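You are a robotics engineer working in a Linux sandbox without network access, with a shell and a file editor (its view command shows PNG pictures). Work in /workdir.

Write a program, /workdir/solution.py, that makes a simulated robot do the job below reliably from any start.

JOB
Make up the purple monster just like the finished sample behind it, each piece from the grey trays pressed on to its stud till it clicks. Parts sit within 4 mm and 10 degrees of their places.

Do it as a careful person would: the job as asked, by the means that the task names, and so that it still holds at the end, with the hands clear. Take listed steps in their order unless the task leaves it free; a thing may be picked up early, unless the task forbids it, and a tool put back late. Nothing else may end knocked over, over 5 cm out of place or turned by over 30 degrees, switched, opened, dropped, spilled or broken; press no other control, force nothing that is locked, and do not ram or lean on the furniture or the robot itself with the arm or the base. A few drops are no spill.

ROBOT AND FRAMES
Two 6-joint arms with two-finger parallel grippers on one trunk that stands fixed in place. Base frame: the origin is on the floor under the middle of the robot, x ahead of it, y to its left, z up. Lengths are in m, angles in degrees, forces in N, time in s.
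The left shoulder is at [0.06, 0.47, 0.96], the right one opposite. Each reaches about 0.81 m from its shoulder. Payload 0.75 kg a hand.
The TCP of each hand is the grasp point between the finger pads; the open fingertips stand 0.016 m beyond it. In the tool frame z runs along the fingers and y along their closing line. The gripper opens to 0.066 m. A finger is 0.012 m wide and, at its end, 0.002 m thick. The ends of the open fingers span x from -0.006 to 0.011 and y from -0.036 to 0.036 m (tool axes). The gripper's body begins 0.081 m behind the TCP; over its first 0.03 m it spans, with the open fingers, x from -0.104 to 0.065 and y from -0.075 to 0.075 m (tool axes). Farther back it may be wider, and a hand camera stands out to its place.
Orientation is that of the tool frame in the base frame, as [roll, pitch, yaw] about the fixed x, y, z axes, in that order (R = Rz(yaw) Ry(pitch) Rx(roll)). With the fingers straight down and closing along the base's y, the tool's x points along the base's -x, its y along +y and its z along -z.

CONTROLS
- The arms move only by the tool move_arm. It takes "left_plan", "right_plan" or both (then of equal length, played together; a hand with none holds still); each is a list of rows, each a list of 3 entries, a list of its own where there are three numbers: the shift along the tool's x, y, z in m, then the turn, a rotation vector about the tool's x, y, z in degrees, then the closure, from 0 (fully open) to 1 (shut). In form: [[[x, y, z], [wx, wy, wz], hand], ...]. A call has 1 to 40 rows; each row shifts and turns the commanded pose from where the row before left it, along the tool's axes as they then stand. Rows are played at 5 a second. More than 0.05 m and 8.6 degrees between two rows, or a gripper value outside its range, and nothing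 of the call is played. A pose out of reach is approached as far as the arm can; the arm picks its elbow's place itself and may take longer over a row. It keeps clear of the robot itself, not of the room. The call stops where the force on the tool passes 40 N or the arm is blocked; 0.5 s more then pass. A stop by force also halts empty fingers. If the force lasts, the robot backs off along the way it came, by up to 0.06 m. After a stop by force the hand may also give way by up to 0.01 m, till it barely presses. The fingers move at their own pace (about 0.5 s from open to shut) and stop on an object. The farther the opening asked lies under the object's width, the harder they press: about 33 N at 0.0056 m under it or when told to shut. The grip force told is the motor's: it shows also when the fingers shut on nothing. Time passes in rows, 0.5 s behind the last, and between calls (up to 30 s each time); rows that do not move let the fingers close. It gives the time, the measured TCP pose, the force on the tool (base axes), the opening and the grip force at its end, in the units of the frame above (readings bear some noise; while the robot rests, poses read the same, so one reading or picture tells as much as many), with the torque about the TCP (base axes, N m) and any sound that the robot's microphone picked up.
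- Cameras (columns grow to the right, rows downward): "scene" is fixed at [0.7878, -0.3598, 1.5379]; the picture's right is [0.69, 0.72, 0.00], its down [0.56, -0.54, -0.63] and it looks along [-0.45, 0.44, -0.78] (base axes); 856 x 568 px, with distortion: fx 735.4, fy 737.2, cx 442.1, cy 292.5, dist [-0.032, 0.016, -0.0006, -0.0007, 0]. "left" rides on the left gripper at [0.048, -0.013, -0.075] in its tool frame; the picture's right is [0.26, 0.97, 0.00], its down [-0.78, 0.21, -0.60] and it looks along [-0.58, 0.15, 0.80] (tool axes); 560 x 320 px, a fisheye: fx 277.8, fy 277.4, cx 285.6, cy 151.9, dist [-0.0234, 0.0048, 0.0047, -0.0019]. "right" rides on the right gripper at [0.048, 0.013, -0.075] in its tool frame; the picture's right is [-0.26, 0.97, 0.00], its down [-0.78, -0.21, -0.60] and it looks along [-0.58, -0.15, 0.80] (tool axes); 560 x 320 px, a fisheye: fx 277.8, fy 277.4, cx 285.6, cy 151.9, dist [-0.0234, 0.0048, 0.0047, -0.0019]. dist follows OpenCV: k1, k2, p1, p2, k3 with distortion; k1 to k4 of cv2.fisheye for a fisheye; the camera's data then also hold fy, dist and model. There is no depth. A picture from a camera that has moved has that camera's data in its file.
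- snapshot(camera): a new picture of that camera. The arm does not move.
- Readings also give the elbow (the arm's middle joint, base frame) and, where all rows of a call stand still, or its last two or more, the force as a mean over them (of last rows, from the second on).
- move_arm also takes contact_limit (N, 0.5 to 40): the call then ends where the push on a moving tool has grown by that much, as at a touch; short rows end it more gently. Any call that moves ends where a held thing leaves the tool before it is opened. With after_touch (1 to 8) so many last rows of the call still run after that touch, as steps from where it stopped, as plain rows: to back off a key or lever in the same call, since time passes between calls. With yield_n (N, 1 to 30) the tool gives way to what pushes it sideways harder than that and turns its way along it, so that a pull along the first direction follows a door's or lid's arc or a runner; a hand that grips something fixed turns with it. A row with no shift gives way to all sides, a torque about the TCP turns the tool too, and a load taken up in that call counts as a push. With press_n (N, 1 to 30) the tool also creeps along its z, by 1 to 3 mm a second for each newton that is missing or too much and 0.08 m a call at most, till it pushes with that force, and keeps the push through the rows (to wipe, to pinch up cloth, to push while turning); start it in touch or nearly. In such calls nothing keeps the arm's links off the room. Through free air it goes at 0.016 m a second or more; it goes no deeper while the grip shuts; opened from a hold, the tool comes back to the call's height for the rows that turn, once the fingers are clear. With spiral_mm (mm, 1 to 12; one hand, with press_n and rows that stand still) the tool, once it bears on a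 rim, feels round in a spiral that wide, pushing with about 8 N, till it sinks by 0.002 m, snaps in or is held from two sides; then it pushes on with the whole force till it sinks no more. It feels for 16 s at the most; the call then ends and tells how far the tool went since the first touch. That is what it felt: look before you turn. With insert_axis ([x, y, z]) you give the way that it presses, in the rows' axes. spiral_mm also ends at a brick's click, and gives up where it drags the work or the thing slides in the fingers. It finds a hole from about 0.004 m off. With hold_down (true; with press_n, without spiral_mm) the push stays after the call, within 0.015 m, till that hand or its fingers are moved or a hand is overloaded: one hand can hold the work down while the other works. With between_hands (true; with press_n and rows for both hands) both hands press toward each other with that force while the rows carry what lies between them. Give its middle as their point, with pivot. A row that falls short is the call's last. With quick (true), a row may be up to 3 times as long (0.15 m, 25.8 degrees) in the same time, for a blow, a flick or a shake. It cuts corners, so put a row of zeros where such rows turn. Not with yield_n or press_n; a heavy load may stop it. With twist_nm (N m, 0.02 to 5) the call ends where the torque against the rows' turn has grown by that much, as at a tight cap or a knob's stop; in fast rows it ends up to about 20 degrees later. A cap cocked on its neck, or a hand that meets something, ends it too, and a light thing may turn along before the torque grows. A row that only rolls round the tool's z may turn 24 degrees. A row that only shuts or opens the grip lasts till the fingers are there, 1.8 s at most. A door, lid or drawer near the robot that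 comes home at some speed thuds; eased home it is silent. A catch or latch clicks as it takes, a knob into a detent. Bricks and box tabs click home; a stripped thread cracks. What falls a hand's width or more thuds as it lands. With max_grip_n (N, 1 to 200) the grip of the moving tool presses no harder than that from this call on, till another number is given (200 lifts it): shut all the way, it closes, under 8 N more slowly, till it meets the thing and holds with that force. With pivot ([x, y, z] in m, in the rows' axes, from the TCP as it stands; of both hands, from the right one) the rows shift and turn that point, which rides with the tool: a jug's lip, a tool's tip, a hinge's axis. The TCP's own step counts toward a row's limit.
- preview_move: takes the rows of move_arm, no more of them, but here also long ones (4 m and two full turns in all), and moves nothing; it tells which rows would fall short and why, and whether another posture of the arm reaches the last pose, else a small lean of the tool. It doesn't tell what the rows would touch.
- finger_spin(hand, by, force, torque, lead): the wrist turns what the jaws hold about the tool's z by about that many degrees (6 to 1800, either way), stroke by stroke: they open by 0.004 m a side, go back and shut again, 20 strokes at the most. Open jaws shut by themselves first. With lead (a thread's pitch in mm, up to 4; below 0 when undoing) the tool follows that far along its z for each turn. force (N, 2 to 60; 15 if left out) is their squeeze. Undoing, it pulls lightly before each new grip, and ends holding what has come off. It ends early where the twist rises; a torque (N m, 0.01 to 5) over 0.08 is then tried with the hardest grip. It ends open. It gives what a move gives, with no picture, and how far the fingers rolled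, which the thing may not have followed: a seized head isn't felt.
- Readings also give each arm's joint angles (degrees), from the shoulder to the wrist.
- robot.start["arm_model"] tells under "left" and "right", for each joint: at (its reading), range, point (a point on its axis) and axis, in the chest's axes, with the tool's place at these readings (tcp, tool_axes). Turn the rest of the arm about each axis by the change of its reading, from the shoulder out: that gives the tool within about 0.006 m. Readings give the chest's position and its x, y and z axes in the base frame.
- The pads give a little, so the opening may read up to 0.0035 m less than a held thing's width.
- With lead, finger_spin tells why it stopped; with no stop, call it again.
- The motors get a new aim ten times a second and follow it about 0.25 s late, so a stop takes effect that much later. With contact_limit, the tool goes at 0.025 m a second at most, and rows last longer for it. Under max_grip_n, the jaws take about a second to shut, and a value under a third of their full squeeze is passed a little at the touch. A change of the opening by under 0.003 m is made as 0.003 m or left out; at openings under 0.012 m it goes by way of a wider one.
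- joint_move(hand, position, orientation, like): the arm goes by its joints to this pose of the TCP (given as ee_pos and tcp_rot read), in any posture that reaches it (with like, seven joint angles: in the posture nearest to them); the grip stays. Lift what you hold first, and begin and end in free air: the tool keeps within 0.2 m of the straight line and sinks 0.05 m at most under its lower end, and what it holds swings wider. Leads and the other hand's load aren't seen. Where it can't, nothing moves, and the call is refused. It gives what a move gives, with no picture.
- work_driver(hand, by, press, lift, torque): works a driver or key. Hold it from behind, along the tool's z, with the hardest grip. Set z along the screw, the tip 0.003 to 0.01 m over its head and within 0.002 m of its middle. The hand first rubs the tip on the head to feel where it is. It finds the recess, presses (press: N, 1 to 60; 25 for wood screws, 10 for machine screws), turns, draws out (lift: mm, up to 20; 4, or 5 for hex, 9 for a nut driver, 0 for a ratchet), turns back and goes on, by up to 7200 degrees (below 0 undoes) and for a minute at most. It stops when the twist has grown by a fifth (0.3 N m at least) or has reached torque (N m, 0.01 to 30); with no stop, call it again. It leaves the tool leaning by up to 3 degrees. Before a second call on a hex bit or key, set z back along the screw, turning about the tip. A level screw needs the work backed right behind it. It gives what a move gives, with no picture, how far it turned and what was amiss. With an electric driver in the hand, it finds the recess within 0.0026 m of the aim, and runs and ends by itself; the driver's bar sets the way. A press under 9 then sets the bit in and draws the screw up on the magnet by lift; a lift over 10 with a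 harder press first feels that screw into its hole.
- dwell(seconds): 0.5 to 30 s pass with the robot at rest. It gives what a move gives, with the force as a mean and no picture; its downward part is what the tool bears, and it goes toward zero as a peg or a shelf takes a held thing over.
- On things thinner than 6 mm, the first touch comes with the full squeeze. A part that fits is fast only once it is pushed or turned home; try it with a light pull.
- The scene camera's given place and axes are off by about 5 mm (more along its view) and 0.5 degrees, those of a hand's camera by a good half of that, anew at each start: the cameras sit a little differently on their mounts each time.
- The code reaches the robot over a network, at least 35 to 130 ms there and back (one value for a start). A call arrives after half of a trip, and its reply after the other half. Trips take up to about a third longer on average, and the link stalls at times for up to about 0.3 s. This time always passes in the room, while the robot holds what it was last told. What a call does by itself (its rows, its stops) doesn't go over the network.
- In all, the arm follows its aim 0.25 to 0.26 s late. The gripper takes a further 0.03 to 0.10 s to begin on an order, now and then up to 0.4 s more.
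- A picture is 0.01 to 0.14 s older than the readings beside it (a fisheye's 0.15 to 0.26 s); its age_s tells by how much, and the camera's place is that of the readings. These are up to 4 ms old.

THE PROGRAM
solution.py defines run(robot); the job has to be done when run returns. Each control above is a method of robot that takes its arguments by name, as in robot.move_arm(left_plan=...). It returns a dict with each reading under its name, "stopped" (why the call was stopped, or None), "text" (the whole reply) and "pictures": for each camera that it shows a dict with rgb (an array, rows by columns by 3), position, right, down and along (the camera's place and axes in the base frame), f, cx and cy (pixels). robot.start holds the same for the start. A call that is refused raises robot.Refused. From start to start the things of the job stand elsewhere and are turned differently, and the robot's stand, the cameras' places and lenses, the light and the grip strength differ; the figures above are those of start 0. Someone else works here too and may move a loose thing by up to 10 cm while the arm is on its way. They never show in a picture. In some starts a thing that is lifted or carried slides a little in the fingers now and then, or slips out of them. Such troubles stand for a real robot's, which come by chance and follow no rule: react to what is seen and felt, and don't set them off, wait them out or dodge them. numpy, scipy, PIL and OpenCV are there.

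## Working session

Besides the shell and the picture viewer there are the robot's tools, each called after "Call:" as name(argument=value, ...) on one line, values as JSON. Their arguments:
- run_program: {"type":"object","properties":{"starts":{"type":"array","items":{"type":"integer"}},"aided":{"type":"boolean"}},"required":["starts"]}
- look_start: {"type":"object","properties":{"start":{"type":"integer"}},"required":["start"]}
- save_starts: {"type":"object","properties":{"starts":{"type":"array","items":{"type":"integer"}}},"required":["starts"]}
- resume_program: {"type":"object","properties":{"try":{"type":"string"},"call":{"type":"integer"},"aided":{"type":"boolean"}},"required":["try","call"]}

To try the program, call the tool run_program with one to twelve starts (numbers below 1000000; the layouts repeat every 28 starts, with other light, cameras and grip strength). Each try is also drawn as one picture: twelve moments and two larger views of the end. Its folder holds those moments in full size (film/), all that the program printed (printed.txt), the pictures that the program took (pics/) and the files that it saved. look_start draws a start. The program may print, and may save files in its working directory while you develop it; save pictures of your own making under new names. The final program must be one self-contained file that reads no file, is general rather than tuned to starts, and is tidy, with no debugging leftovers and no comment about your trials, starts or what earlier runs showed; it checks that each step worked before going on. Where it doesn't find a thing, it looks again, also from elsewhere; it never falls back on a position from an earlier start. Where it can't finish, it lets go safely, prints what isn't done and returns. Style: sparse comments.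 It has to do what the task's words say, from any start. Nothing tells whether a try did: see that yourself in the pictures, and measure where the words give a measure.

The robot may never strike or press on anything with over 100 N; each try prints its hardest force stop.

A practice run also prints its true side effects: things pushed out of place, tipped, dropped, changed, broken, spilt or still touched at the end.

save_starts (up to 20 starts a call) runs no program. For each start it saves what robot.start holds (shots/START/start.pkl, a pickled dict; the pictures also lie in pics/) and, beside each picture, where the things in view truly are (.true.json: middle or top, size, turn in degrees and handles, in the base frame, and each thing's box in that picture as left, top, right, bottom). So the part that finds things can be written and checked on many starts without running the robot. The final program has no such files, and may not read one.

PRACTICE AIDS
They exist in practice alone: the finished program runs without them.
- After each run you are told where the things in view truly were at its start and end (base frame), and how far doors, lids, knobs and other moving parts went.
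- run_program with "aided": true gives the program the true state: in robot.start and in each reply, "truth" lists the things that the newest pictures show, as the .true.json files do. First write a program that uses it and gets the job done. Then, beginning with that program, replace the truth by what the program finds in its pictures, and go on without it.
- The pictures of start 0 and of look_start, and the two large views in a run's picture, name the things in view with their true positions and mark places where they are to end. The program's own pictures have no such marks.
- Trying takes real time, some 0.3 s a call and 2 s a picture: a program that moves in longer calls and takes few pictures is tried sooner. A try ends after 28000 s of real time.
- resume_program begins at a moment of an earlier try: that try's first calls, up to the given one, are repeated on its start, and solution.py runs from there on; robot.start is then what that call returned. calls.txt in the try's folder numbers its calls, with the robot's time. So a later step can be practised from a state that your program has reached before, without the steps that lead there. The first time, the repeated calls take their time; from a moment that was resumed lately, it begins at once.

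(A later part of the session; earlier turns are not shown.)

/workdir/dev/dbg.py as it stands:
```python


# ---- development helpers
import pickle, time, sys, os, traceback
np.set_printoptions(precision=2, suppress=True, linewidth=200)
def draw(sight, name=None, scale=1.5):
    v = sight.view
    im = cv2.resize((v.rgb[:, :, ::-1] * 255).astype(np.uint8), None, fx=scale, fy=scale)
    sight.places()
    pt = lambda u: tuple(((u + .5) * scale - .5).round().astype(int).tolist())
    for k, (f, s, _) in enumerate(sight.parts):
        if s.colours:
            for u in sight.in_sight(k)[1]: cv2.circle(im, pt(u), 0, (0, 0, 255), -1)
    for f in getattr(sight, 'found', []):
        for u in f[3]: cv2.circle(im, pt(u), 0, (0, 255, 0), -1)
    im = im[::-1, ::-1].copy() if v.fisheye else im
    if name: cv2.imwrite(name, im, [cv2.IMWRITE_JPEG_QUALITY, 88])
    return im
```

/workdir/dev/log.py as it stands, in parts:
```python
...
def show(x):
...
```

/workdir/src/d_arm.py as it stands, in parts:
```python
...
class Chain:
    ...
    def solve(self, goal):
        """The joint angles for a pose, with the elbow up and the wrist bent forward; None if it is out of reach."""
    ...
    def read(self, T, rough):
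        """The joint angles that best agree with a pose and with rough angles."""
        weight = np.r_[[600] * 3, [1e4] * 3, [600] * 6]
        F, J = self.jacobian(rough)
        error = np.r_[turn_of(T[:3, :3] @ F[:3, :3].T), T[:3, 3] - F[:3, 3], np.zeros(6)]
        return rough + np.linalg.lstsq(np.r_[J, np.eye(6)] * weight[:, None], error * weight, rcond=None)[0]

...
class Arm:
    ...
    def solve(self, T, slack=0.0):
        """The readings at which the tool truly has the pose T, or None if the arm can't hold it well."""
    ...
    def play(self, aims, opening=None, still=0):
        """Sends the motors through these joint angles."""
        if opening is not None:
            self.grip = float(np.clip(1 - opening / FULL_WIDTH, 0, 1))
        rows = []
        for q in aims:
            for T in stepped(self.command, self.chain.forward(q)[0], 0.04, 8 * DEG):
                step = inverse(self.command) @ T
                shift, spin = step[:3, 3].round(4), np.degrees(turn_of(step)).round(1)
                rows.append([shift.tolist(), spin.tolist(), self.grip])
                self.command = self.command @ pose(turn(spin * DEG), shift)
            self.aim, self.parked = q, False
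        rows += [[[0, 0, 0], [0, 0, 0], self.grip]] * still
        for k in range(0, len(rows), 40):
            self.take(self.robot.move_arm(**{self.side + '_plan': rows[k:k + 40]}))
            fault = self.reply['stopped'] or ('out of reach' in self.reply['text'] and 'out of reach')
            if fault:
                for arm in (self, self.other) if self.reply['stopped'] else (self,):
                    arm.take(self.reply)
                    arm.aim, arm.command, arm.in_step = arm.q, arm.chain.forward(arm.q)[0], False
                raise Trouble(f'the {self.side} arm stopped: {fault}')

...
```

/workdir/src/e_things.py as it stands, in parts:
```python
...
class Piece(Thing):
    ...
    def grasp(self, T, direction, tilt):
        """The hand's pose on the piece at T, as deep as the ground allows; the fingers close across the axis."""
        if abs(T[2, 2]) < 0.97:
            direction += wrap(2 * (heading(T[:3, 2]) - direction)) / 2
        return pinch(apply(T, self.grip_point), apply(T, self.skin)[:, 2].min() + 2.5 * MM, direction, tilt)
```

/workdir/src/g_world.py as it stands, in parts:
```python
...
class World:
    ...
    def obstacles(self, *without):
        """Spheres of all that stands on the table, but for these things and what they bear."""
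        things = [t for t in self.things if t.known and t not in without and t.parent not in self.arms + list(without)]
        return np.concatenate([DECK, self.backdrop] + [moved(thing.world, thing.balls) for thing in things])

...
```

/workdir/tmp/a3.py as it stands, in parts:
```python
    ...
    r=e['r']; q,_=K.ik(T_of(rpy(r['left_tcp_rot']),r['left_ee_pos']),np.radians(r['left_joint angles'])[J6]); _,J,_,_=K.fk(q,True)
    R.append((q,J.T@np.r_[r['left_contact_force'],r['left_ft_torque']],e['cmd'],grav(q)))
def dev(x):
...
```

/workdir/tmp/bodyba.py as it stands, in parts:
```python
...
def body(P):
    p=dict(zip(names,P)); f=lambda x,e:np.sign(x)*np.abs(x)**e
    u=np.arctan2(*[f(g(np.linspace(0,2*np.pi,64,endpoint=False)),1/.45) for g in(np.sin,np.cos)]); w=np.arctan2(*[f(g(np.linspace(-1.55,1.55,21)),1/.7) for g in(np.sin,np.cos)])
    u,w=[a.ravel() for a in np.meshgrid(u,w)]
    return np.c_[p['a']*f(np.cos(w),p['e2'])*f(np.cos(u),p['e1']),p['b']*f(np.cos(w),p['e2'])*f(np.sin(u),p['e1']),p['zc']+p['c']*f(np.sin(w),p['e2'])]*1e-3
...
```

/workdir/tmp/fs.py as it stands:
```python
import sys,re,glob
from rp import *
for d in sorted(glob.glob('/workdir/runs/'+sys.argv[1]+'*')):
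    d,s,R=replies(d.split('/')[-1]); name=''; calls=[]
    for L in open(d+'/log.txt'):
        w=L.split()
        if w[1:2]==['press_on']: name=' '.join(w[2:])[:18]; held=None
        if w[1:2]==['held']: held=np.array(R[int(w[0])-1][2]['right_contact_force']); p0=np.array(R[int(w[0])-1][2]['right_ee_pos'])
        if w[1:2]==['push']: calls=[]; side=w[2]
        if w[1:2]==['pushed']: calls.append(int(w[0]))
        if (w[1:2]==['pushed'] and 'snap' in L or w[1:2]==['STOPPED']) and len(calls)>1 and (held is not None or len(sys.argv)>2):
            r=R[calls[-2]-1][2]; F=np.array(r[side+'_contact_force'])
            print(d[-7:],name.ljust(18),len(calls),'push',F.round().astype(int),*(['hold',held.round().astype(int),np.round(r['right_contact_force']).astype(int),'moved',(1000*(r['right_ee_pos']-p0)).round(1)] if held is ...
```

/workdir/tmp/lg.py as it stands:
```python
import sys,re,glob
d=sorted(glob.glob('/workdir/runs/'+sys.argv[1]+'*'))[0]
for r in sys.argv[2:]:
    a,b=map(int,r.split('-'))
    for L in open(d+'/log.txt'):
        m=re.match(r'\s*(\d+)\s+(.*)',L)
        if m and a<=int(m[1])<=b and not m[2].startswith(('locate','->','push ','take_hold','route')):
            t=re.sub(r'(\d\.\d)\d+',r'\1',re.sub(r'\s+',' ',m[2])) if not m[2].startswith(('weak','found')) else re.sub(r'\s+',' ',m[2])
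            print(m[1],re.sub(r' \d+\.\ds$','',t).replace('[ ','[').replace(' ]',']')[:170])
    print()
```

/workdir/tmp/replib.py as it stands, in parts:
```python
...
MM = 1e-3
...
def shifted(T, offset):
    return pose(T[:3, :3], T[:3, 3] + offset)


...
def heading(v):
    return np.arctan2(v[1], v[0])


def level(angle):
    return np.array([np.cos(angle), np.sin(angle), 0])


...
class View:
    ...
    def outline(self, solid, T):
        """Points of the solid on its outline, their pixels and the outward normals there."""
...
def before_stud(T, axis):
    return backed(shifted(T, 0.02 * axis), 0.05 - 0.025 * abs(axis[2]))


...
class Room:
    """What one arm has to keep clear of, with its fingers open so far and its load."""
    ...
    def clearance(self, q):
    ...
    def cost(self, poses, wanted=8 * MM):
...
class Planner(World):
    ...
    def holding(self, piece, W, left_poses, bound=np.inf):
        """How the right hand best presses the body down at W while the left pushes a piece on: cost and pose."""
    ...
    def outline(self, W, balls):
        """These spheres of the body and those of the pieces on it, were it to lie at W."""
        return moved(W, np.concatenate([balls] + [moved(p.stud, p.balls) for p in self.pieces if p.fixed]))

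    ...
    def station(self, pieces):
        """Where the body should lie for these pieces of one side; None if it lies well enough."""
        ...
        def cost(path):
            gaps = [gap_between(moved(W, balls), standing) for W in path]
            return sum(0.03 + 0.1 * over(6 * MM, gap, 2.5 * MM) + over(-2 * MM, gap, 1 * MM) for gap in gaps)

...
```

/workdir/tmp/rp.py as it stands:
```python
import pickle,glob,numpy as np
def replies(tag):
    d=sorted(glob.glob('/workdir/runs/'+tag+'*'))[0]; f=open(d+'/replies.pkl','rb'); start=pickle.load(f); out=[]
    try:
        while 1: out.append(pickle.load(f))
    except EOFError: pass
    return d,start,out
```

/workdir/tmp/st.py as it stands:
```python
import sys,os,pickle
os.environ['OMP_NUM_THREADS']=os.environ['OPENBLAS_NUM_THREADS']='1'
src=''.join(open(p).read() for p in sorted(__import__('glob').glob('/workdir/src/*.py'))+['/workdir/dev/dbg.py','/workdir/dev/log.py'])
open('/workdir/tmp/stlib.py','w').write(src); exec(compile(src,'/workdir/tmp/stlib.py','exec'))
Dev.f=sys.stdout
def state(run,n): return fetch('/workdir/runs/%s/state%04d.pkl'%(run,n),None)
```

View /workdir/tmp/z.png

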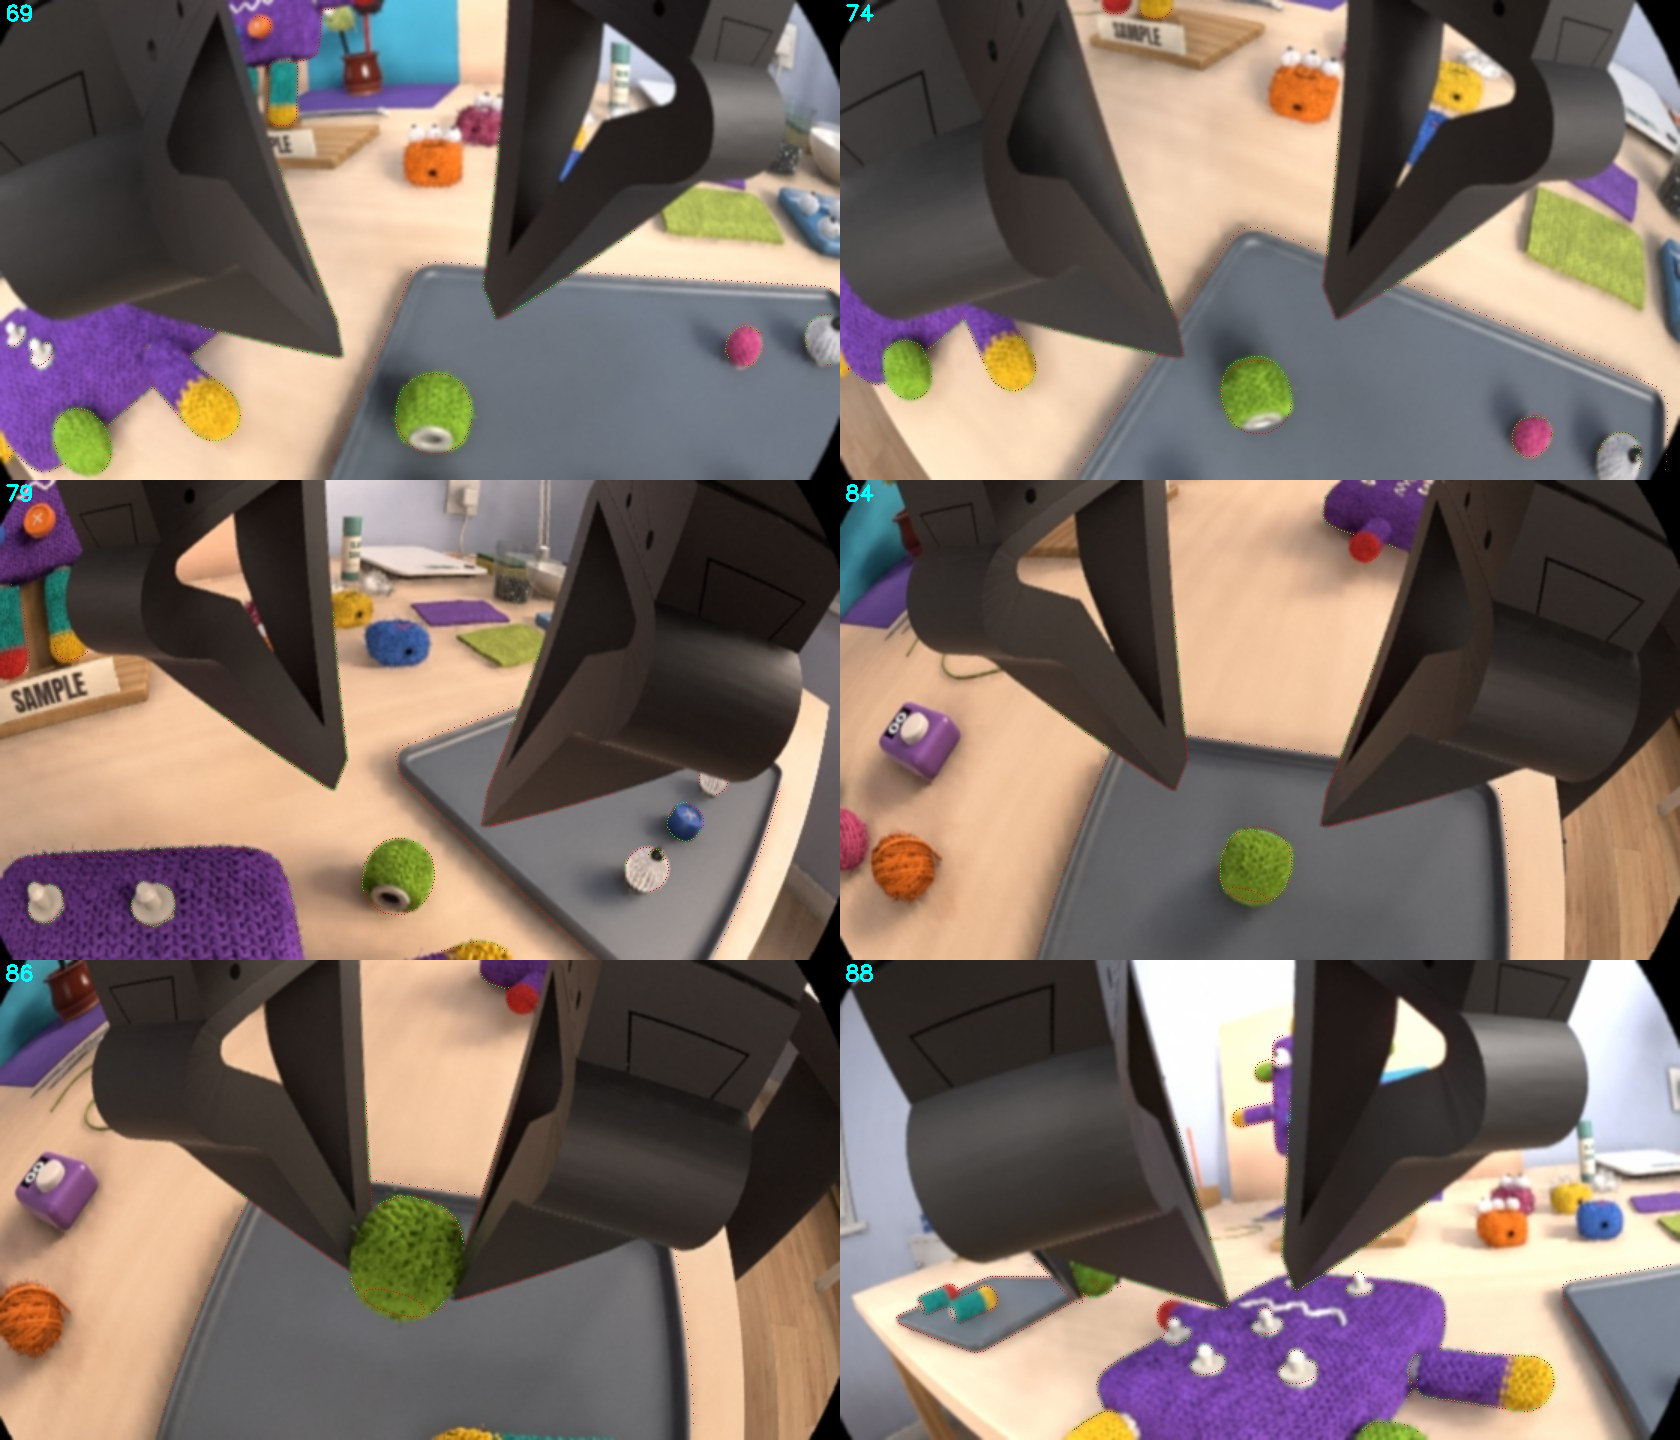

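```bash
cd /workdir/tmp && grep -n -B8 "look 26 " ../runs/022_start5/log.txt | cut -c1-150; python lg.py 022_start1 26-30 106-135 419-482 | cut -c1-140 | grep -v arrive | head -70; python - <<'EOF'
import cv2,numpy as np
L=[('022_start5',26),('022_start1',10),('022_start1',11),('022_start1',36),('022_start10',12),('022_start11',11)]
ims=[cv2.putText(cv2.imread('/workdir/runs/%s/v%03d.jpg'%x),str(x),(5,20),0,.7,(255,255,0),2) for x in L]
cv2.imwrite('z.png',np.vstack([np.hstack(ims[i:i+2]) for i in range(0,6,2)]))
EOF
```

```text
103-  85  present first ear
104-  85   station [first ear]
105-  85  route first ear
106-  85   -> [right [0.118 0.175] False] 2.9s
107-  85  pick right first ear [0.118 0.175]
108-  85   take_hold right first ear  0.0382 [0.0207 0.0267]
109-  88      weak: second ear 0.00 [0. 0.]
110-  88      LOST ['second ear']
111:  88    look 26 right <524 -145 832 h7 t10> tool 0.2 0.1 body 0.2 0.0 0.6s
26 look 10 left <353 5 993 h-3 t10> tool 0.8 0.1 body 0.3 -0.0
26 found: first ear 0.92 [0.92 0.77]
26 found: second ear 0.92 [0.88 0.83]
26 found: blue button 1.00 [1.]
26 found: orange button 1.00 [1.]
26 found: nose 1.00 [1.]
26 found: first small eye 0.95 [1. 1.]
26 found: second small eye 0.94 [1.]
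26 found: big eye 0.92 [0.89]
26 advance red-handed arm False
26 present red-handed arm
26 station [red-handed arm second ear]
26 handle [<496 248 750 h84 t0> <487 246 750 h83 t0> <477 244 750 h82 t0> <467 242 750 h81 t0>]
28 weak: body 0.04 [0. 0.03]
28 LOST ['body']
28 look 11 left <495 245 854 h-35 t0> tool 0.5 0.1 body 0.3 0.0
28 TROUBLE the body is not where it was
28 recover
30 advance red-handed arm True
30 find body

106 look 29 left <493 93 819 h-46 t14> tool 0.2 0.1 body 0.1 -0.0
106 advance second ear False
106 present second ear
106 station [second ear]
106 pick left second ear [-0.8 0]
108 weak: first small eye 0.79 [0.32 0.82]
108 look 30 left <498 91 834 h-46 t0> tool 0.2 0.0 body 0.3 -0.0
110 weak: first small eye 0.73 [0. 0.83]
110 look 31 left <499 89 794 h-46 t0> tool 0.2 0.0 body 0.3 -0.0
115 weak: first small eye 0.76 [0. 0.83]
115 look 32 left <496 92 811 h-46 t0> tool 0.4 0.0 body 0.3 0.0 held [-0.3 0. -1.4] 1.7 misfit [-37.7 -142.9 -156.6]
115 in hand [14.5 -0. 2.8] [-0.9 0.0 0.1] w 0.0
115 press_on left second ear
117 look 33 left <404 322 830 h73 t6> tool 0.3 0.0 body 0.3 0.1 held [0.2 0.0 -0.4] 2.3 misfit [-55.2 -1.8 15.8]
117 hold_down second ear [<398 307 775 h74 t7> <404 322 830 h73 t6>]
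119 look 34 right <377 174 854 h63 t53> tool 0.4 0.3 body 0.7 0.0
123 held -0.5 F [-0.8 -0.9 25.1]
125 weak: body 1.00 [0.37]
125 look 35 left <405 320 781 h74 t6> tool 0.3 0.1 body 0.5 0.0 held [0.1 0.0 -0.3] 1.6 misfit [-6.1 -3.0 14.9]
130 weak: body 1.00 [0.25 1.]
130 LOST ['body']
130 look 36 left <400 315 775 h74 t6> tool 0.0 0.0 body 0.0 -0.0 held [0.0 0. 0.0] 1.0 misfit [-0.4 -0.0 8.2]
130 TROUBLE the body is not where it was
130 recover
135 advance second ear True
135 find body

419 look 103 left <453 277 821 h64 t5> tool 0.5 0.2 body 2.4 -0.7
419 advance red-footed leg False
419 present red-footed leg
419 station [red-footed leg yellow-footed leg]
419 handle [<392 238 750 h-118 t0> <398 247 750 h-118 t0> <403 256 750 h-118 t0> <409 265 750 h-118 t0>]
422 look 104 left <395 229 847 h23 t0> tool 0.5 0.1 body 1.3 0.1
424 look 105 left <397 228 837 h22 t0> tool 0.1 0.1 body 0.2 -0.0
433 look 106 left <398 231 858 h-71 t0> tool 0.2 0.2 body 0.3 0.3
433 station [red-footed leg yellow-footed leg]
433 handle [<399 240 750 h150 t0> <400 240 750 h150 t0>]
435 look 107 left <400 233 852 h-30 t0> tool 0.5 0.1 body 0.2 -0.1
437 look 108 left <400 234 838 h-30 t0> tool 0.1 0.1 body 0.1 0.0
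445 look 109 left <400 233 859 h-31 t1> tool 0.1 0.0 body 0.3 0.1
445 station [red-footed leg yellow-footed leg]
445 handle [<398 241 750 h150 t0> <400 240 750 h150 t0>]
447 look 110 left <401 233 853 h-30 t0> tool 0.2 0.1 body 0.2 -0.0
449 look 111 left <399 234 838 h-30 t0> tool 0.1 0.1 body 0.1 -0.0
457 look 112 left <399 235 858 h-30 t1> tool 0.1 0.0 body 0.3 -0.1
457 station [red-footed leg yellow-footed leg]
457 handle [<399 241 750 h150 t0> <400 240 750 h150 t0>]
459 look 113 left <400 234 853 h-30 t0> tool 0.2 0.1 body 0.2 -0.0
461 look 114 left <399 234 838 h-30 t0> tool 0.1 0.0 body 0.3 0.0
```

View /workdir/tmp/z.png

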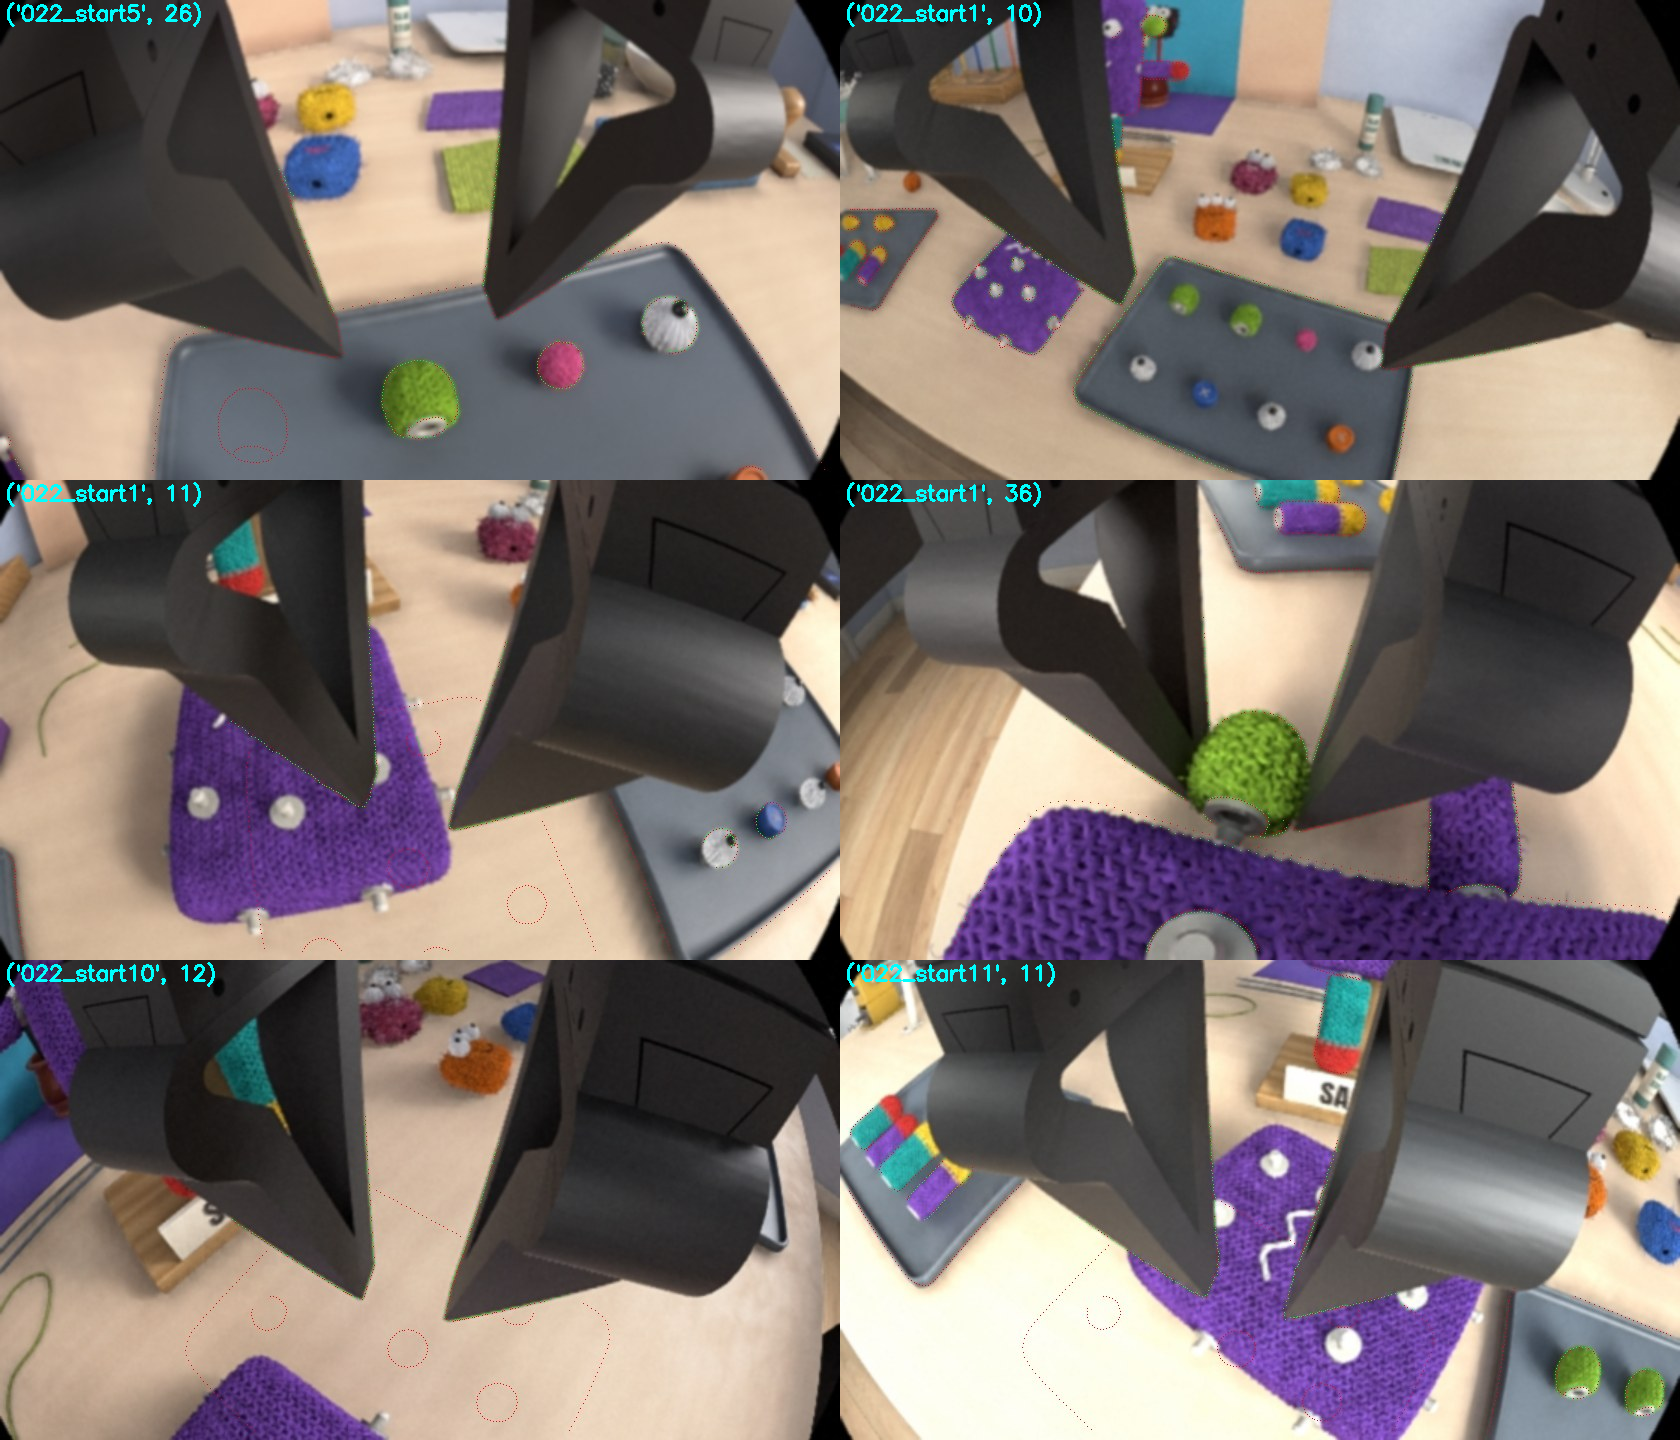

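```bash
cd /workdir/tmp && cat > q1.py <<'EOF'
exec(open('st.py').read())
j=state('022_start1',484); P=[p for p in j.pieces if p.kind=='leg']
now=j.body.world; print(show(now))
goal=j.station(P)
for W in (now,goal,shifted(goal,5*MM*level(heading(goal[:3,3]-j.right.shoulder)))):
    room = Room(j.left, P[0].width + 8 * MM, j.obstacles(j.body), j.outline(W, j.body.core))
    for p in P:
        S=W@p.stud; T=p.grasp(S,heading(S[:3,2]),0); poses=T,before_stud(T,S[:3,2])
        q=[j.left.solve(x) for x in poses]
        print(show(W),p.name,room.cost(poses),[None if x is None else (np.degrees(x).round(),round(room.clearance(x)/MM,1)) for x in q],j.holding(p,W,poses)[0])
EOF
python q1.py; grep -n "second ear" ../runs/022_start5/log.txt | sed -n 4,12p | cut -c1-160; python lg.py 022_start7 55-75 285-293| cut -c1-150;  python lg.py 022_start8 50-80 | cut -c1-150
```

```text
<399 241 750 h150 t0>
 484 station [red-footed leg yellow-footed leg]
 484  -> <400 240 750 h150 t0> 1.1s
<399 241 750 h150 t0> red-footed leg 0.05317961767934577 [(array([21., 33., 99.,  1., 45., 82.]), np.float64(14.5)), (array([19., 28., 96.,  1., 53., 79.]), np.float64(36.7))] 1.868569699575426
<399 241 750 h150 t0> yellow-footed leg 0.050096591580111254 [(array([ 20.,  27., 112.,   1.,  39.,  80.]), np.float64(14.5)), (array([ 17.,  21., 109.,   1.,  47.,  78.]), np.float64(36.7))] inf
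<400 240 750 h150 t0> red-footed leg 0.053772166206807415 [(array([21., 34., 98.,  1., 45., 82.]), np.float64(14.5)), (array([19., 28., 96.,  1., 53., 79.]), np.float64(36.7))] 1.8807189903821437
<400 240 750 h150 t0> yellow-footed leg 0.05074298477356735 [(array([ 20.,  27., 111.,   1.,  39.,  81.]), np.float64(14.5)), (array([ 17.,  21., 109.,   1.,  47.,  78.]), np.float64(36.7))] inf
<402 245 750 h150 t0> red-footed leg 0.05210156102973438 [(array([21., 34., 98.,  1., 45., 81.]), np.float64(14.5)), (array([18., 28., 96.,  1., 53., 79.]), np.float64(36.7))] 1.7711721512095606
<402 245 750 h150 t0> yellow-footed leg 0.04895222648383682 [(array([ 19.,  27., 111.,   1.,  39.,  80.]), np.float64(14.5)), (array([ 17.,  21., 109.,   1.,  47.,  77.]), np.float64(36.7))] 1.9957881688990375
109:  88      weak: second ear 0.00 [0. 0.]
110:  88      LOST ['second ear']
128: 108      locate second ear 0.41 [479.89 -69.94 766.6 ] [0.97 0.26 0.  ]
132: 116     locate second ear 0.49 [481.19 -71.4  766.6 ] [0.97 0.26 0.  ]
165: 145      locate second ear 0.47 [479.72 -68.43 766.6 ] [-0.87 -0.5   0.  ]
167: 147      locate second ear 0.51 [479.72 -68.43 766.6 ] [-0.87 -0.5   0.  ]
170: 157     locate second ear 0.73 [481.13 -71.46 766.6 ] [-0.71 -0.71  0.  ]
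171: 157     found: second ear 0.97 [1.]
243: 231   station [red-handed arm second ear]
56 look 19 left <473 269 784 h60 t0> tool 0.2 0.0 body 0.8 0.2 held [-0.0 0.0 0.0] 0.4 misfit [-5.9 -0.7 12.7]
60 arrive [0.4 -0.2 -0.1] 4
61 look 20 left <471 266 777 h61 t0> tool 0.1 0.0 body 0.5 0.0 held [-0.1 0.0 0.1] 0.2 misfit [0.3 0.0 9.2]
62 pushed [0.4 -0.1 2.7] F [6. -3.1 -3.5] 0.0 
63 pushed [0.0 0.2 2.5] F [6.4 -0.1 -2.2] 0.0 
64 pushed [0. 0.2 2.4] F [8.1 0.4 -2.2] 0.0 
65 pushed [-0.1 0.1 2.0] F [4.6 5.1 -3.8] 0.0 
66 pushed [-0.3 0.2 1.8] F [7.7 5.7 -4.1] 0.0 
67 pushed [-0.8 1.1 0.8] F [3.7 8.3 -5.9] 0.0 
68 pushed [-0.7 1.4 0.0] F [3.9 10.2 -5.3] 0.0 
69 pushed [-0.9 1.8 -0.9] F [6.7 11. -6.2] 0.0 
70 pushed [-1.1 3.4 -27.3] F [-0.7 7.2 -8.7] 0.0 
71 pushed [-0.6 1.5 12.6] F [-0.2 0.7 -3.1] 0.0 
72 weak: body - [0.]
72 LOST ['body']
72 look 21 left <471 269 778 h61 t0> tool 0.0 0.0 body 0.0 0.0 held [-0.4 0.0 1.0] 1.2 misfit [0.3 1.5 13.1]
72 TROUBLE the body is not where it was
72 recover

285 look 82 left <485 270 831 h52 t1> tool 0.3 0.0 body 0.5 0.2 held [0.0 -0.0 -0.5] 0.3 misfit [-55.9 -2.5 20.6]
285 hold_down first horn [<470 255 775 h52 t1> <485 270 831 h52 t1>]
287 look 83 right <378 158 853 h43 t45> tool 0.7 0.2 body 0.3 -0.2
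290 arrive [0.5 -0.2 -0.7] 2
291 held -2.0 F [-2. -4.6 24.8]
293 weak: body 1.00 [0.24]
293 LOST ['body']
293 look 84 left <480 267 781 h52 t1> tool 0.0 0.0 body 0.0 0.0 held [-0.1 0.0 -0.4] 0.1 misfit [-6.3 -0.2 15.2]
293 TROUBLE the body is not where it was
293 recover

50 arrive [0.5 -0.2 0.7] 1
53 look 19 left <397 482 814 h7 t0> tool 0.3 0.1 body 0.0 -0.0 held [0.2 0.0 -0.2] 0.7 misfit [-34.9 185.0 218.0]
53 in hand [25.7 0.0 8.5] [-1. -0. 0.] w 0.0
53 press_on left yellow-handed arm
55 look 20 left <430 232 835 h57 t0> tool 0.4 0.0 body 0.4 -0.2 held [0.0 -0. -0.2] 0.3 misfit [-55.7 1.4 17.4]
55 hold_down yellow-handed arm [<422 217 779 h57 t1> <430 232 835 h57 t0>]
57 weak: yellow-handed arm - [0.33 0.42]
57 look 21 right <351 98 855 h63 t39> tool 1.1 0.3 body 0.6 0.1
59 arrive [-0.1 0.0 0.6] 1
60 held -43.0 F [-2.2 -4.2 7.1]
60 TROUBLE the right hand missed the body
60 recover
66 advance yellow-handed arm True
66 set_down left yellow-handed arm
69 weak: body - [0.]
69 LOST ['body']
69 look 22 left <450 254 811 h-45 t1> tool 0.1 0.0 body 0.0 0.0 held [-0.3 0.0 0.1] 1.0 misfit [-30.8 20.7 77.7]
71 arrive [0.1 0.2 0.3] 1
75 look 23 left <450 255 815 h-45 t1> tool 0.1 0.0 body 0.0 0.0
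77 look 24 left <415 271 865 h-29 t10> tool 0.6 0.3 body 0.1 0.0
77 present yellow-handed arm
77 station [yellow-handed arm first ear]
77 handle [<389 137 750 h-123 t0> <380 138 750 h-122 t0> <370 139 750 h-121 t0> <360 140 750 h-120 t0>]
79 look 25 left <396 131 852 h-43 t0> tool 0.3 0.1 body 0.0 -0.0
79 TROUBLE the body is not where it was
79 recover
```

```bash
cd /workdir/tmp && cat > mm.py <<'EOF'
import cv2,numpy as np,sys,glob
L=[]
for a in sys.argv[1:]:
    if '_' in a: run=a
    else: L.append((run,int(a)))
ims=[cv2.putText(cv2.imread('/workdir/runs/%s/v%03d.jpg'%x),'%s %d'%x,(5,20),0,.7,(255,255,0),2) for x in L]
if len(ims)%2: ims.append(ims[0]*0)
im=np.vstack([np.hstack(ims[i:i+2]) for i in range(0,len(ims),2)])
cv2.imwrite('/workdir/tmp/z.png',cv2.resize(im,None,fx=.8,fy=.8,interpolation=cv2.INTER_AREA))
EOF
python mm.py 022_start8 21 22 022_start7 18 20 21 84; python lg.py 022_start7 48-56 | cut -c1-150; python - <<'EOF'
from rp import *
for tag,a,b in (('022_start8',57,63),('022_start7',52,72)):
    d,s,R=replies(tag)
    for c in range(a,b):
        n,k,r=R[c]
        if n=='move_arm': print(c+1,list(k)[0][:5],np.round(1000*np.array(r['right_ee_pos']),1),r['right_contact_force'],r['left_contact_force'],r.get('heard',''))
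EOF
```

```text
48 weak: yellow-handed arm 0.99 [0.89 0.41]
48 look 17 left <476 274 832 h60 t1> tool 0.2 0.0 body 0.2 -0.1 held [0.0 -0. -0.0] 0.2 misfit [-54.6 0.5 18.5]
48 hold_down yellow-handed arm [<467 258 778 h60 t0> <476 274 832 h60 t1>]
50 look 18 right <410 150 855 h60 t53> tool 1.7 0.4 body 0.9 0.3
53 arrive [-2.4 2.4 3.0] 2
54 held -1.3 F [4.7 8.4 23.4]
56 look 19 left <473 269 784 h60 t0> tool 0.2 0.0 body 0.8 0.2 held [-0.0 0.0 0.0] 0.4 misfit [-5.9 -0.7 12.7]

58 right [361.8 114.2 833.9] [-3.8, -7.6, 0.4] [-2.1, 0.9, 0.4] 
59 right [361.1 113.3 820.3] [0.5, -0.8, 1.9] [-2.0, 0.0, 0.4] 
60 right [351.1  96.4 772.4] [-2.2, -4.2, 7.1] [-1.3, 0.9, 0.4] 
61 left_ [351.1  96.4 772.4] [-2.8, -4.1, 8.0] [-0.6, 0.8, -0.1] 
62 right [351.1  96.4 772.4] [-2.0, -5.0, 7.7] [-1.8, 1.5, 0.4] 
63 right [355.9 105.7 796.7] [-0.9, 1.1, -2.8] [-0.8, 0.6, -0.1] 
53 right [417.3 164.4 821.6] [-5.2, -10.6, 2.5] [1.8, -1.3, 0.6] 
54 right [418.7 165.1 813.1] [4.7, 8.4, 23.4] [0.3, -0.4, 0.6] 
55 left_ [418.7 165.  813.1] [4.4, 6.2, 25.3] [0.9, -1.1, 0.8] 
57 left_ [418.7 164.9 813.1] [4.1, 5.1, 25.7] [1.5, 0.5, -3.0] 
58 left_ [418.7 164.8 813.1] [2.8, 5.2, 25.1] [6.4, -2.8, -3.8] 
59 left_ [418.7 164.7 813.1] [2.7, 3.8, 24.7] [2.9, -0.9, -1.9] 
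60 left_ [418.7 164.6 813.1] [2.5, 3.2, 24.6] [5.9, -2.1, -2.8] 
62 left_ [418.9 164.7 812.9] [1.3, 3.3, 26.4] [6.0, -3.1, -3.5] 
63 left_ [418.9 164.7 812.9] [0.8, 2.0, 25.1] [6.4, -0.1, -2.2] 
64 left_ [418.9 164.6 812.9] [1.2, 2.4, 25.7] [8.1, 0.4, -2.2] 
65 left_ [418.9 164.6 812.9] [0.7, 3.1, 24.3] [4.6, 5.1, -3.8] 
66 left_ [418.9 164.6 813. ] [1.0, 1.7, 25.5] [7.7, 5.7, -4.1] 
67 left_ [418.9 164.6 813. ] [1.5, 1.2, 25.9] [3.7, 8.3, -5.9] 
68 left_ [418.9 164.5 813. ] [1.7, 2.2, 26.3] [3.9, 10.2, -5.3] 
69 left_ [418.9 164.5 813.1] [0.7, 2.1, 25.6] [6.7, 11.0, -6.2] 
70 left_ [418.9 164.5 813. ] [1.0, 1.5, 26.5] [-0.7, 7.2, -8.7] 
71 left_ [418.9 164.4 812.9] [0.6, 1.4, 26.0] [-0.2, 0.7, -3.1] 
```

View /workdir/tmp/z.png

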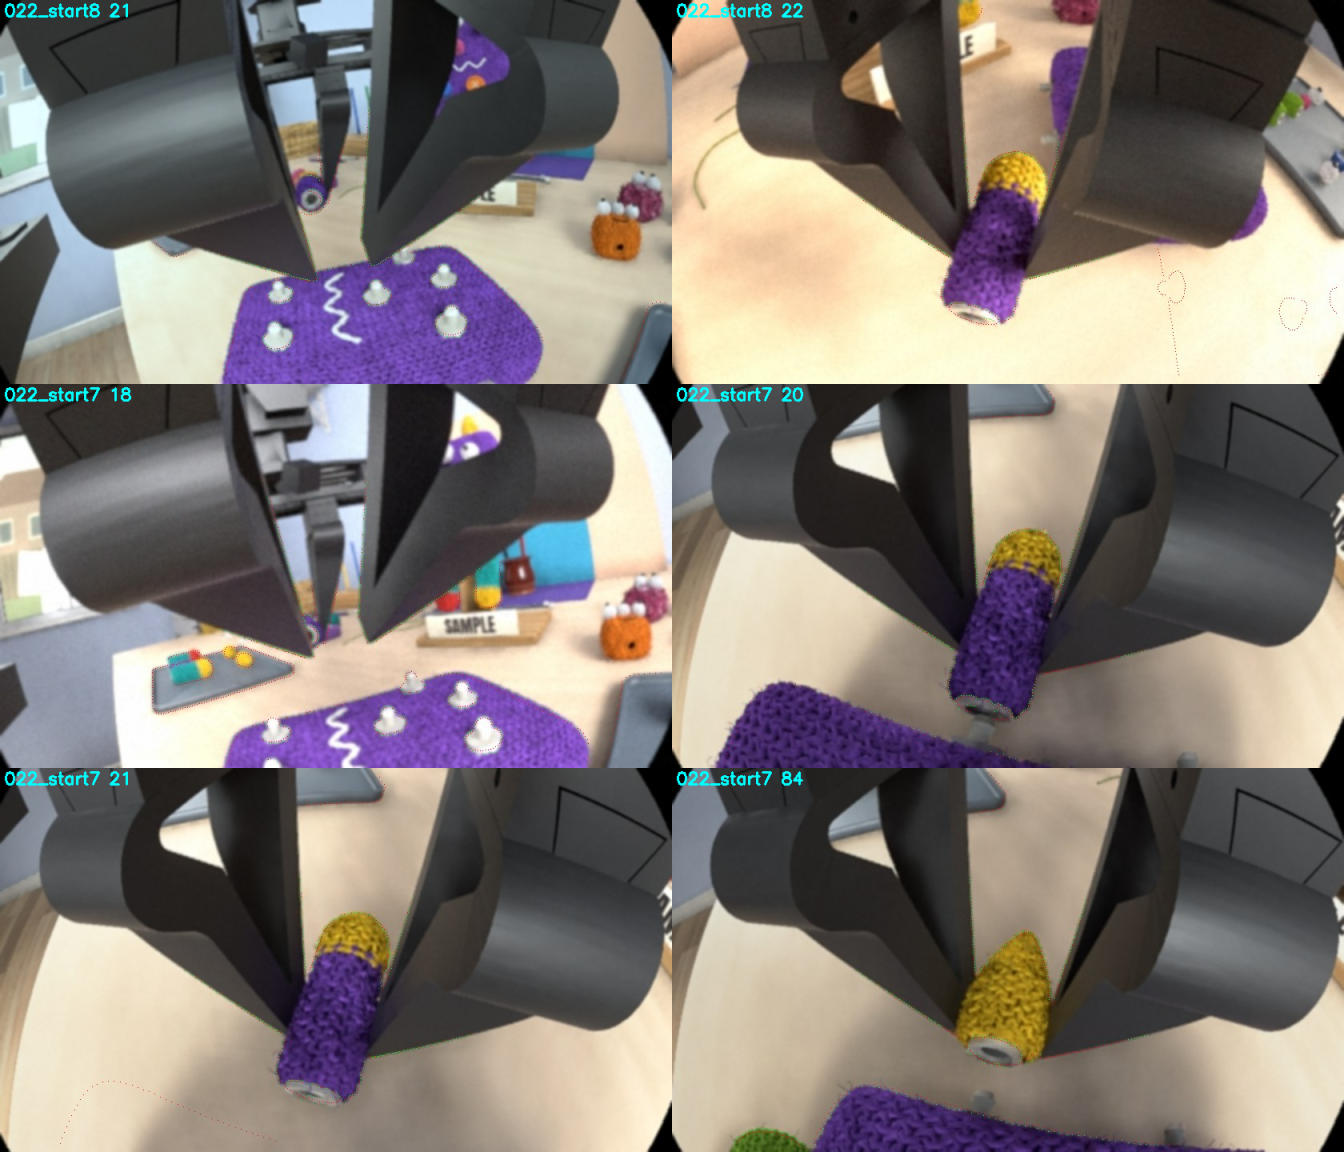

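```bash
cd /workdir/tmp && cat > q1.py <<'EOF'
exec(open('st.py').read())
import glob
for n in sorted(glob.glob('/workdir/runs/022_start7/state*'))[:4]:
    j=state('022_start7',int(n[-8:-4])); print(n[-8:],show(j.body.world))
EOF
python q1.py; grep -n "handle\|locate body" ../runs/022_start7/log.txt | head -4 | cut -c1-200; sed -n '/ 26 *handle/,+2p' ../runs/022_start7/log.txt | head -3; python sm.py 022_start7 | head -12 | cut -c1-200; python sm.py 022_start11 | grep '|' | head -8| cut -c1-200; python fs.py 022_start1 | cut -c1-120
```

```text
0024.pkl <558 252 750 h-21 t0>
0077.pkl <440 177 750 h-119 t0>
0187.pkl <440 167 750 h-116 t0>
0205.pkl <440 169 750 h-116 t0>
5:   5    locate body 1.09 [555. 271. 794.] [0. 0. 1.]
57:  24   handle [<558 252 750 h-21 t0> <552 249 750 h-26 t0> <546 245 750 h-31 t0> <540 241 750 h-36 t0>]
104:  80     locate body 0.55 [425.27 156.48 794.  ] [0. 0. 1.]
106:  80     locate body 0.56 [425.41 155.79 794.  ] [0. 0. 1.]
== 022_start7
24 yellow-handed arm False: drag Lpick14 |2.7 2.6 2.4 2.1 1.9 0.8 0.0 -1.0 -27.3 12.7  LOST21[body] !!the body is not where it was(72)
77 yellow-handed arm True: FIND body down drag Lpick50 |6.7 3.0 3.0 2.7 2.3 1.8 1.6 -0.3S 
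187 first ear False: Rpick58 down
205 first ear False: Lpick63 down
224 first ear False: Lpick68 |3.2 2.1 1.5 0.8 0.5 -0.9S 
260 first horn False: drag Lpick79 LOST84[body] !!the body is not where it was(293)
298 first horn True: FIND body LOST89[sample] down drag Lpick98 |2.8 1.6 1.2 0.9 0.2 -0.2 -1.4S 
374 second horn False: Lpick106 |5.3 1.4 1.3 1.0 0.8 0.5 -1.0S 
411 red-handed arm False: drag Lpick117 |6.1 2.5 2.5 2.5 2.4 2.2 1.3S 
460 second ear False: Lpick125 down
481 second ear False: Lpick130 |3.4 1.6 1.1 0.5 -0.0 -0.9 -1.5 -3.3 -4.7S 
29 red-handed arm True: FIND body drag Lpick17 |2.4 2.3 2.0 1.9 2.0 1.7 0.5S 
101 first horn False: drag LOST30[body] FIND body drag Lpick35 |4.4 1.5 1.4 1.2 1.1 1.0 0.6 -0.4S 
164 second horn False: Lpick43 |3.6 1.6 1.4 1.1 0.9 0.7 0.6 -0.6S 
204 yellow-handed arm False: drag drag Lpick58 |4.1 3.1 2.9 2.7 2.5 2.1 1.8 0.7S 
305 first ear False: Lpick76 |3.6 2.3 1.9 1.1 0.6 0.1 -1.9S 
346 red-footed leg False: drag Lpick88 |6.0 2.6 2.3 1.9 1.5 0.9 0.3 -0.8S 
396 yellow-footed leg False: Lpick96 |6.4 5.6 2.2 1.9 1.5 1.2 -0.0S 
511 second ear False: Lpick126 |3.5 2.2 1.2 0.1 -1.0 -2.1 -3.8 -5.8 -7.5 10.8  |6.0 4.9 1.1 0.6 -0.5 -1.6 -3.0 -4.0 -5.2 -7.4 11.6  |7.3 7.0 6.4 10.0  |3.7 2.0 1.1 0.4 -0.1 -1.2 -2.2 -4.1 -5.3S 
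_start1 left red-handed ar 9 push [-1 12  2] hold [ 0  0 24] [ 0  0 25] moved [-0.1  0.2  0.1]
_start1 left second ear    10 push [-1 16  4] hold [-1 -3 26] [ 0 -1 25] moved [0.  0.6 0.2]
_start1 left first horn    8 push [-3 11  2] hold [-2 -4 25] [ 2  5 26] moved [-0.1 -0.1  0. ]
_start1 left second horn   9 push [-2 13  2] hold [-2 -5 27] [-1 -1 26] moved [0.  0.1 0.1]
_start1 left yellow-handed 9 push [ 6  9 -2] hold [ 2  5 24] [ 0  1 26] moved [-0.2  0.5  0.3]
_start1 left first ear     9 push [ 5 10  5] hold [-3 -5 26] [-1  0 28] moved [0.3 0.3 0. ]
_start1 left yellow-footed 8 push [ 8  7 -2] hold [ 1  2 23] [ 0  1 26] moved [-0.4  0.3  0.1]
start10 left red-handed ar 8 push [ 4 11  1] hold [-1 -3 26] [-3 -6 30] moved [ 0.  -0.3  0. ]
start10 left second ear    7 push [1 9 1] hold [-2 -2 27] [ 0  0 25] moved [-0.1  0.2  0.1]
start10 left first horn    7 push [-2 11  0] hold [ 0  1 28] [-1 -3 32] moved [ 0.3 -0.3 -0.2]
start10 left second horn   6 push [-2 10  3] hold [ 1  2 28] [-2 -4 29] moved [ 0.5 -0.5 -0.4]
start10 left yellow-handed 7 push [-1 13  1] hold [ 1  1 25] [-1 -5 29] moved [ 0.1 -0.4  0. ]
start10 left first ear     7 push [-1 10  1] hold [-2 -3 25] [ 1  0 26] moved [ 0.4 -0.4  0.2]
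start10 left red-footed le 8 push [ 0 13  1] hold [-1 -2 23] [-2 -6 31] moved [ 0.1 -0.9 -0.3]
start10 left yellow-footed 8 push [-3 14  2] hold [-2 -4 27] [-2 -7 28] moved [ 0.2 -0.4 -0.1]
start11 left red-handed ar 7 push [ 4  9 -5] hold [ 1  3 25] [-5 -4 27] moved [ 0.  -0.4  0. ]
start11 left first horn    8 push [ 4 11  0] hold [-4 -5 24] [-3 -4 30] moved [-0.1 -0.2 -0.1]
start11 left second horn   8 push [10  6  6] hold [ 0  0 24] [-4 -4 27] moved [ 0.4 -0.1 -0.3]
start11 left yellow-handed 8 push [7 8 5] hold [ 0  2 26] [-3 -6 29] moved [ 0.3 -0.2 -0.1]
start11 left first ear     7 push [9 4 4] hold [-2 -2 26] [-1  0 28] moved [ 0.5  0.3 -0.3]
start11 left red-footed le 8 push [-1 12  1] hold [ 2  6 28] [-4 -5 29] moved [ 1.1 -1.1  0.2]
start11 left yellow-footed 7 push [-1 10  2] hold [-2 -2 25] [-2 -5 28] moved [ 0.8 -0.9 -0.1]
start11 left second ear    9 push [ 4 12  2] hold [ 3  4 25] [ 0 -1 24] moved [-0.5  0.7  0. ]
start12 left yellow-handed 8 push [10  9 -3] hold [-1 -3 24] [-6 -7 28] moved [ 0.   0.4 -0.2]
start12 left first ear     8 push [-1 11  2] hold [ 1  1 26] [ 1  0 26] moved [ 0.7 -0.3 -0.1]
start12 left first horn    7 push [ 7  8 -4] hold [ 1  4 29] [-2 -5 30] moved [-0.5  0.5  0.2]
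start12 left second horn   7 push [ 8  6 -4] hold [-2 -4 25] [-3 -4 29] moved [ 1.  -0.4 -0.1]
start12 left red-handed ar 6 push [ 8  5 -4] hold [-4 -6 26] [-5 -6 29] moved [-0.1  0.   0. ]
start12 left second ear    7 push [-7 11  1] hold [-1 -4 29] [ 2  1 24] moved [-0.9  0.9  0.1]
start12 left red-footed le 8 push [ 7  8 -3] hold [-5 -7 27] [ 0 -1 26] moved [ 1.2 -0.1  0.3]
start12 left yellow-footed 9 push [ 6 10 -3] hold [-3 -3 30] [-2 -3 27] moved [0.7 0.1 0.1]
```

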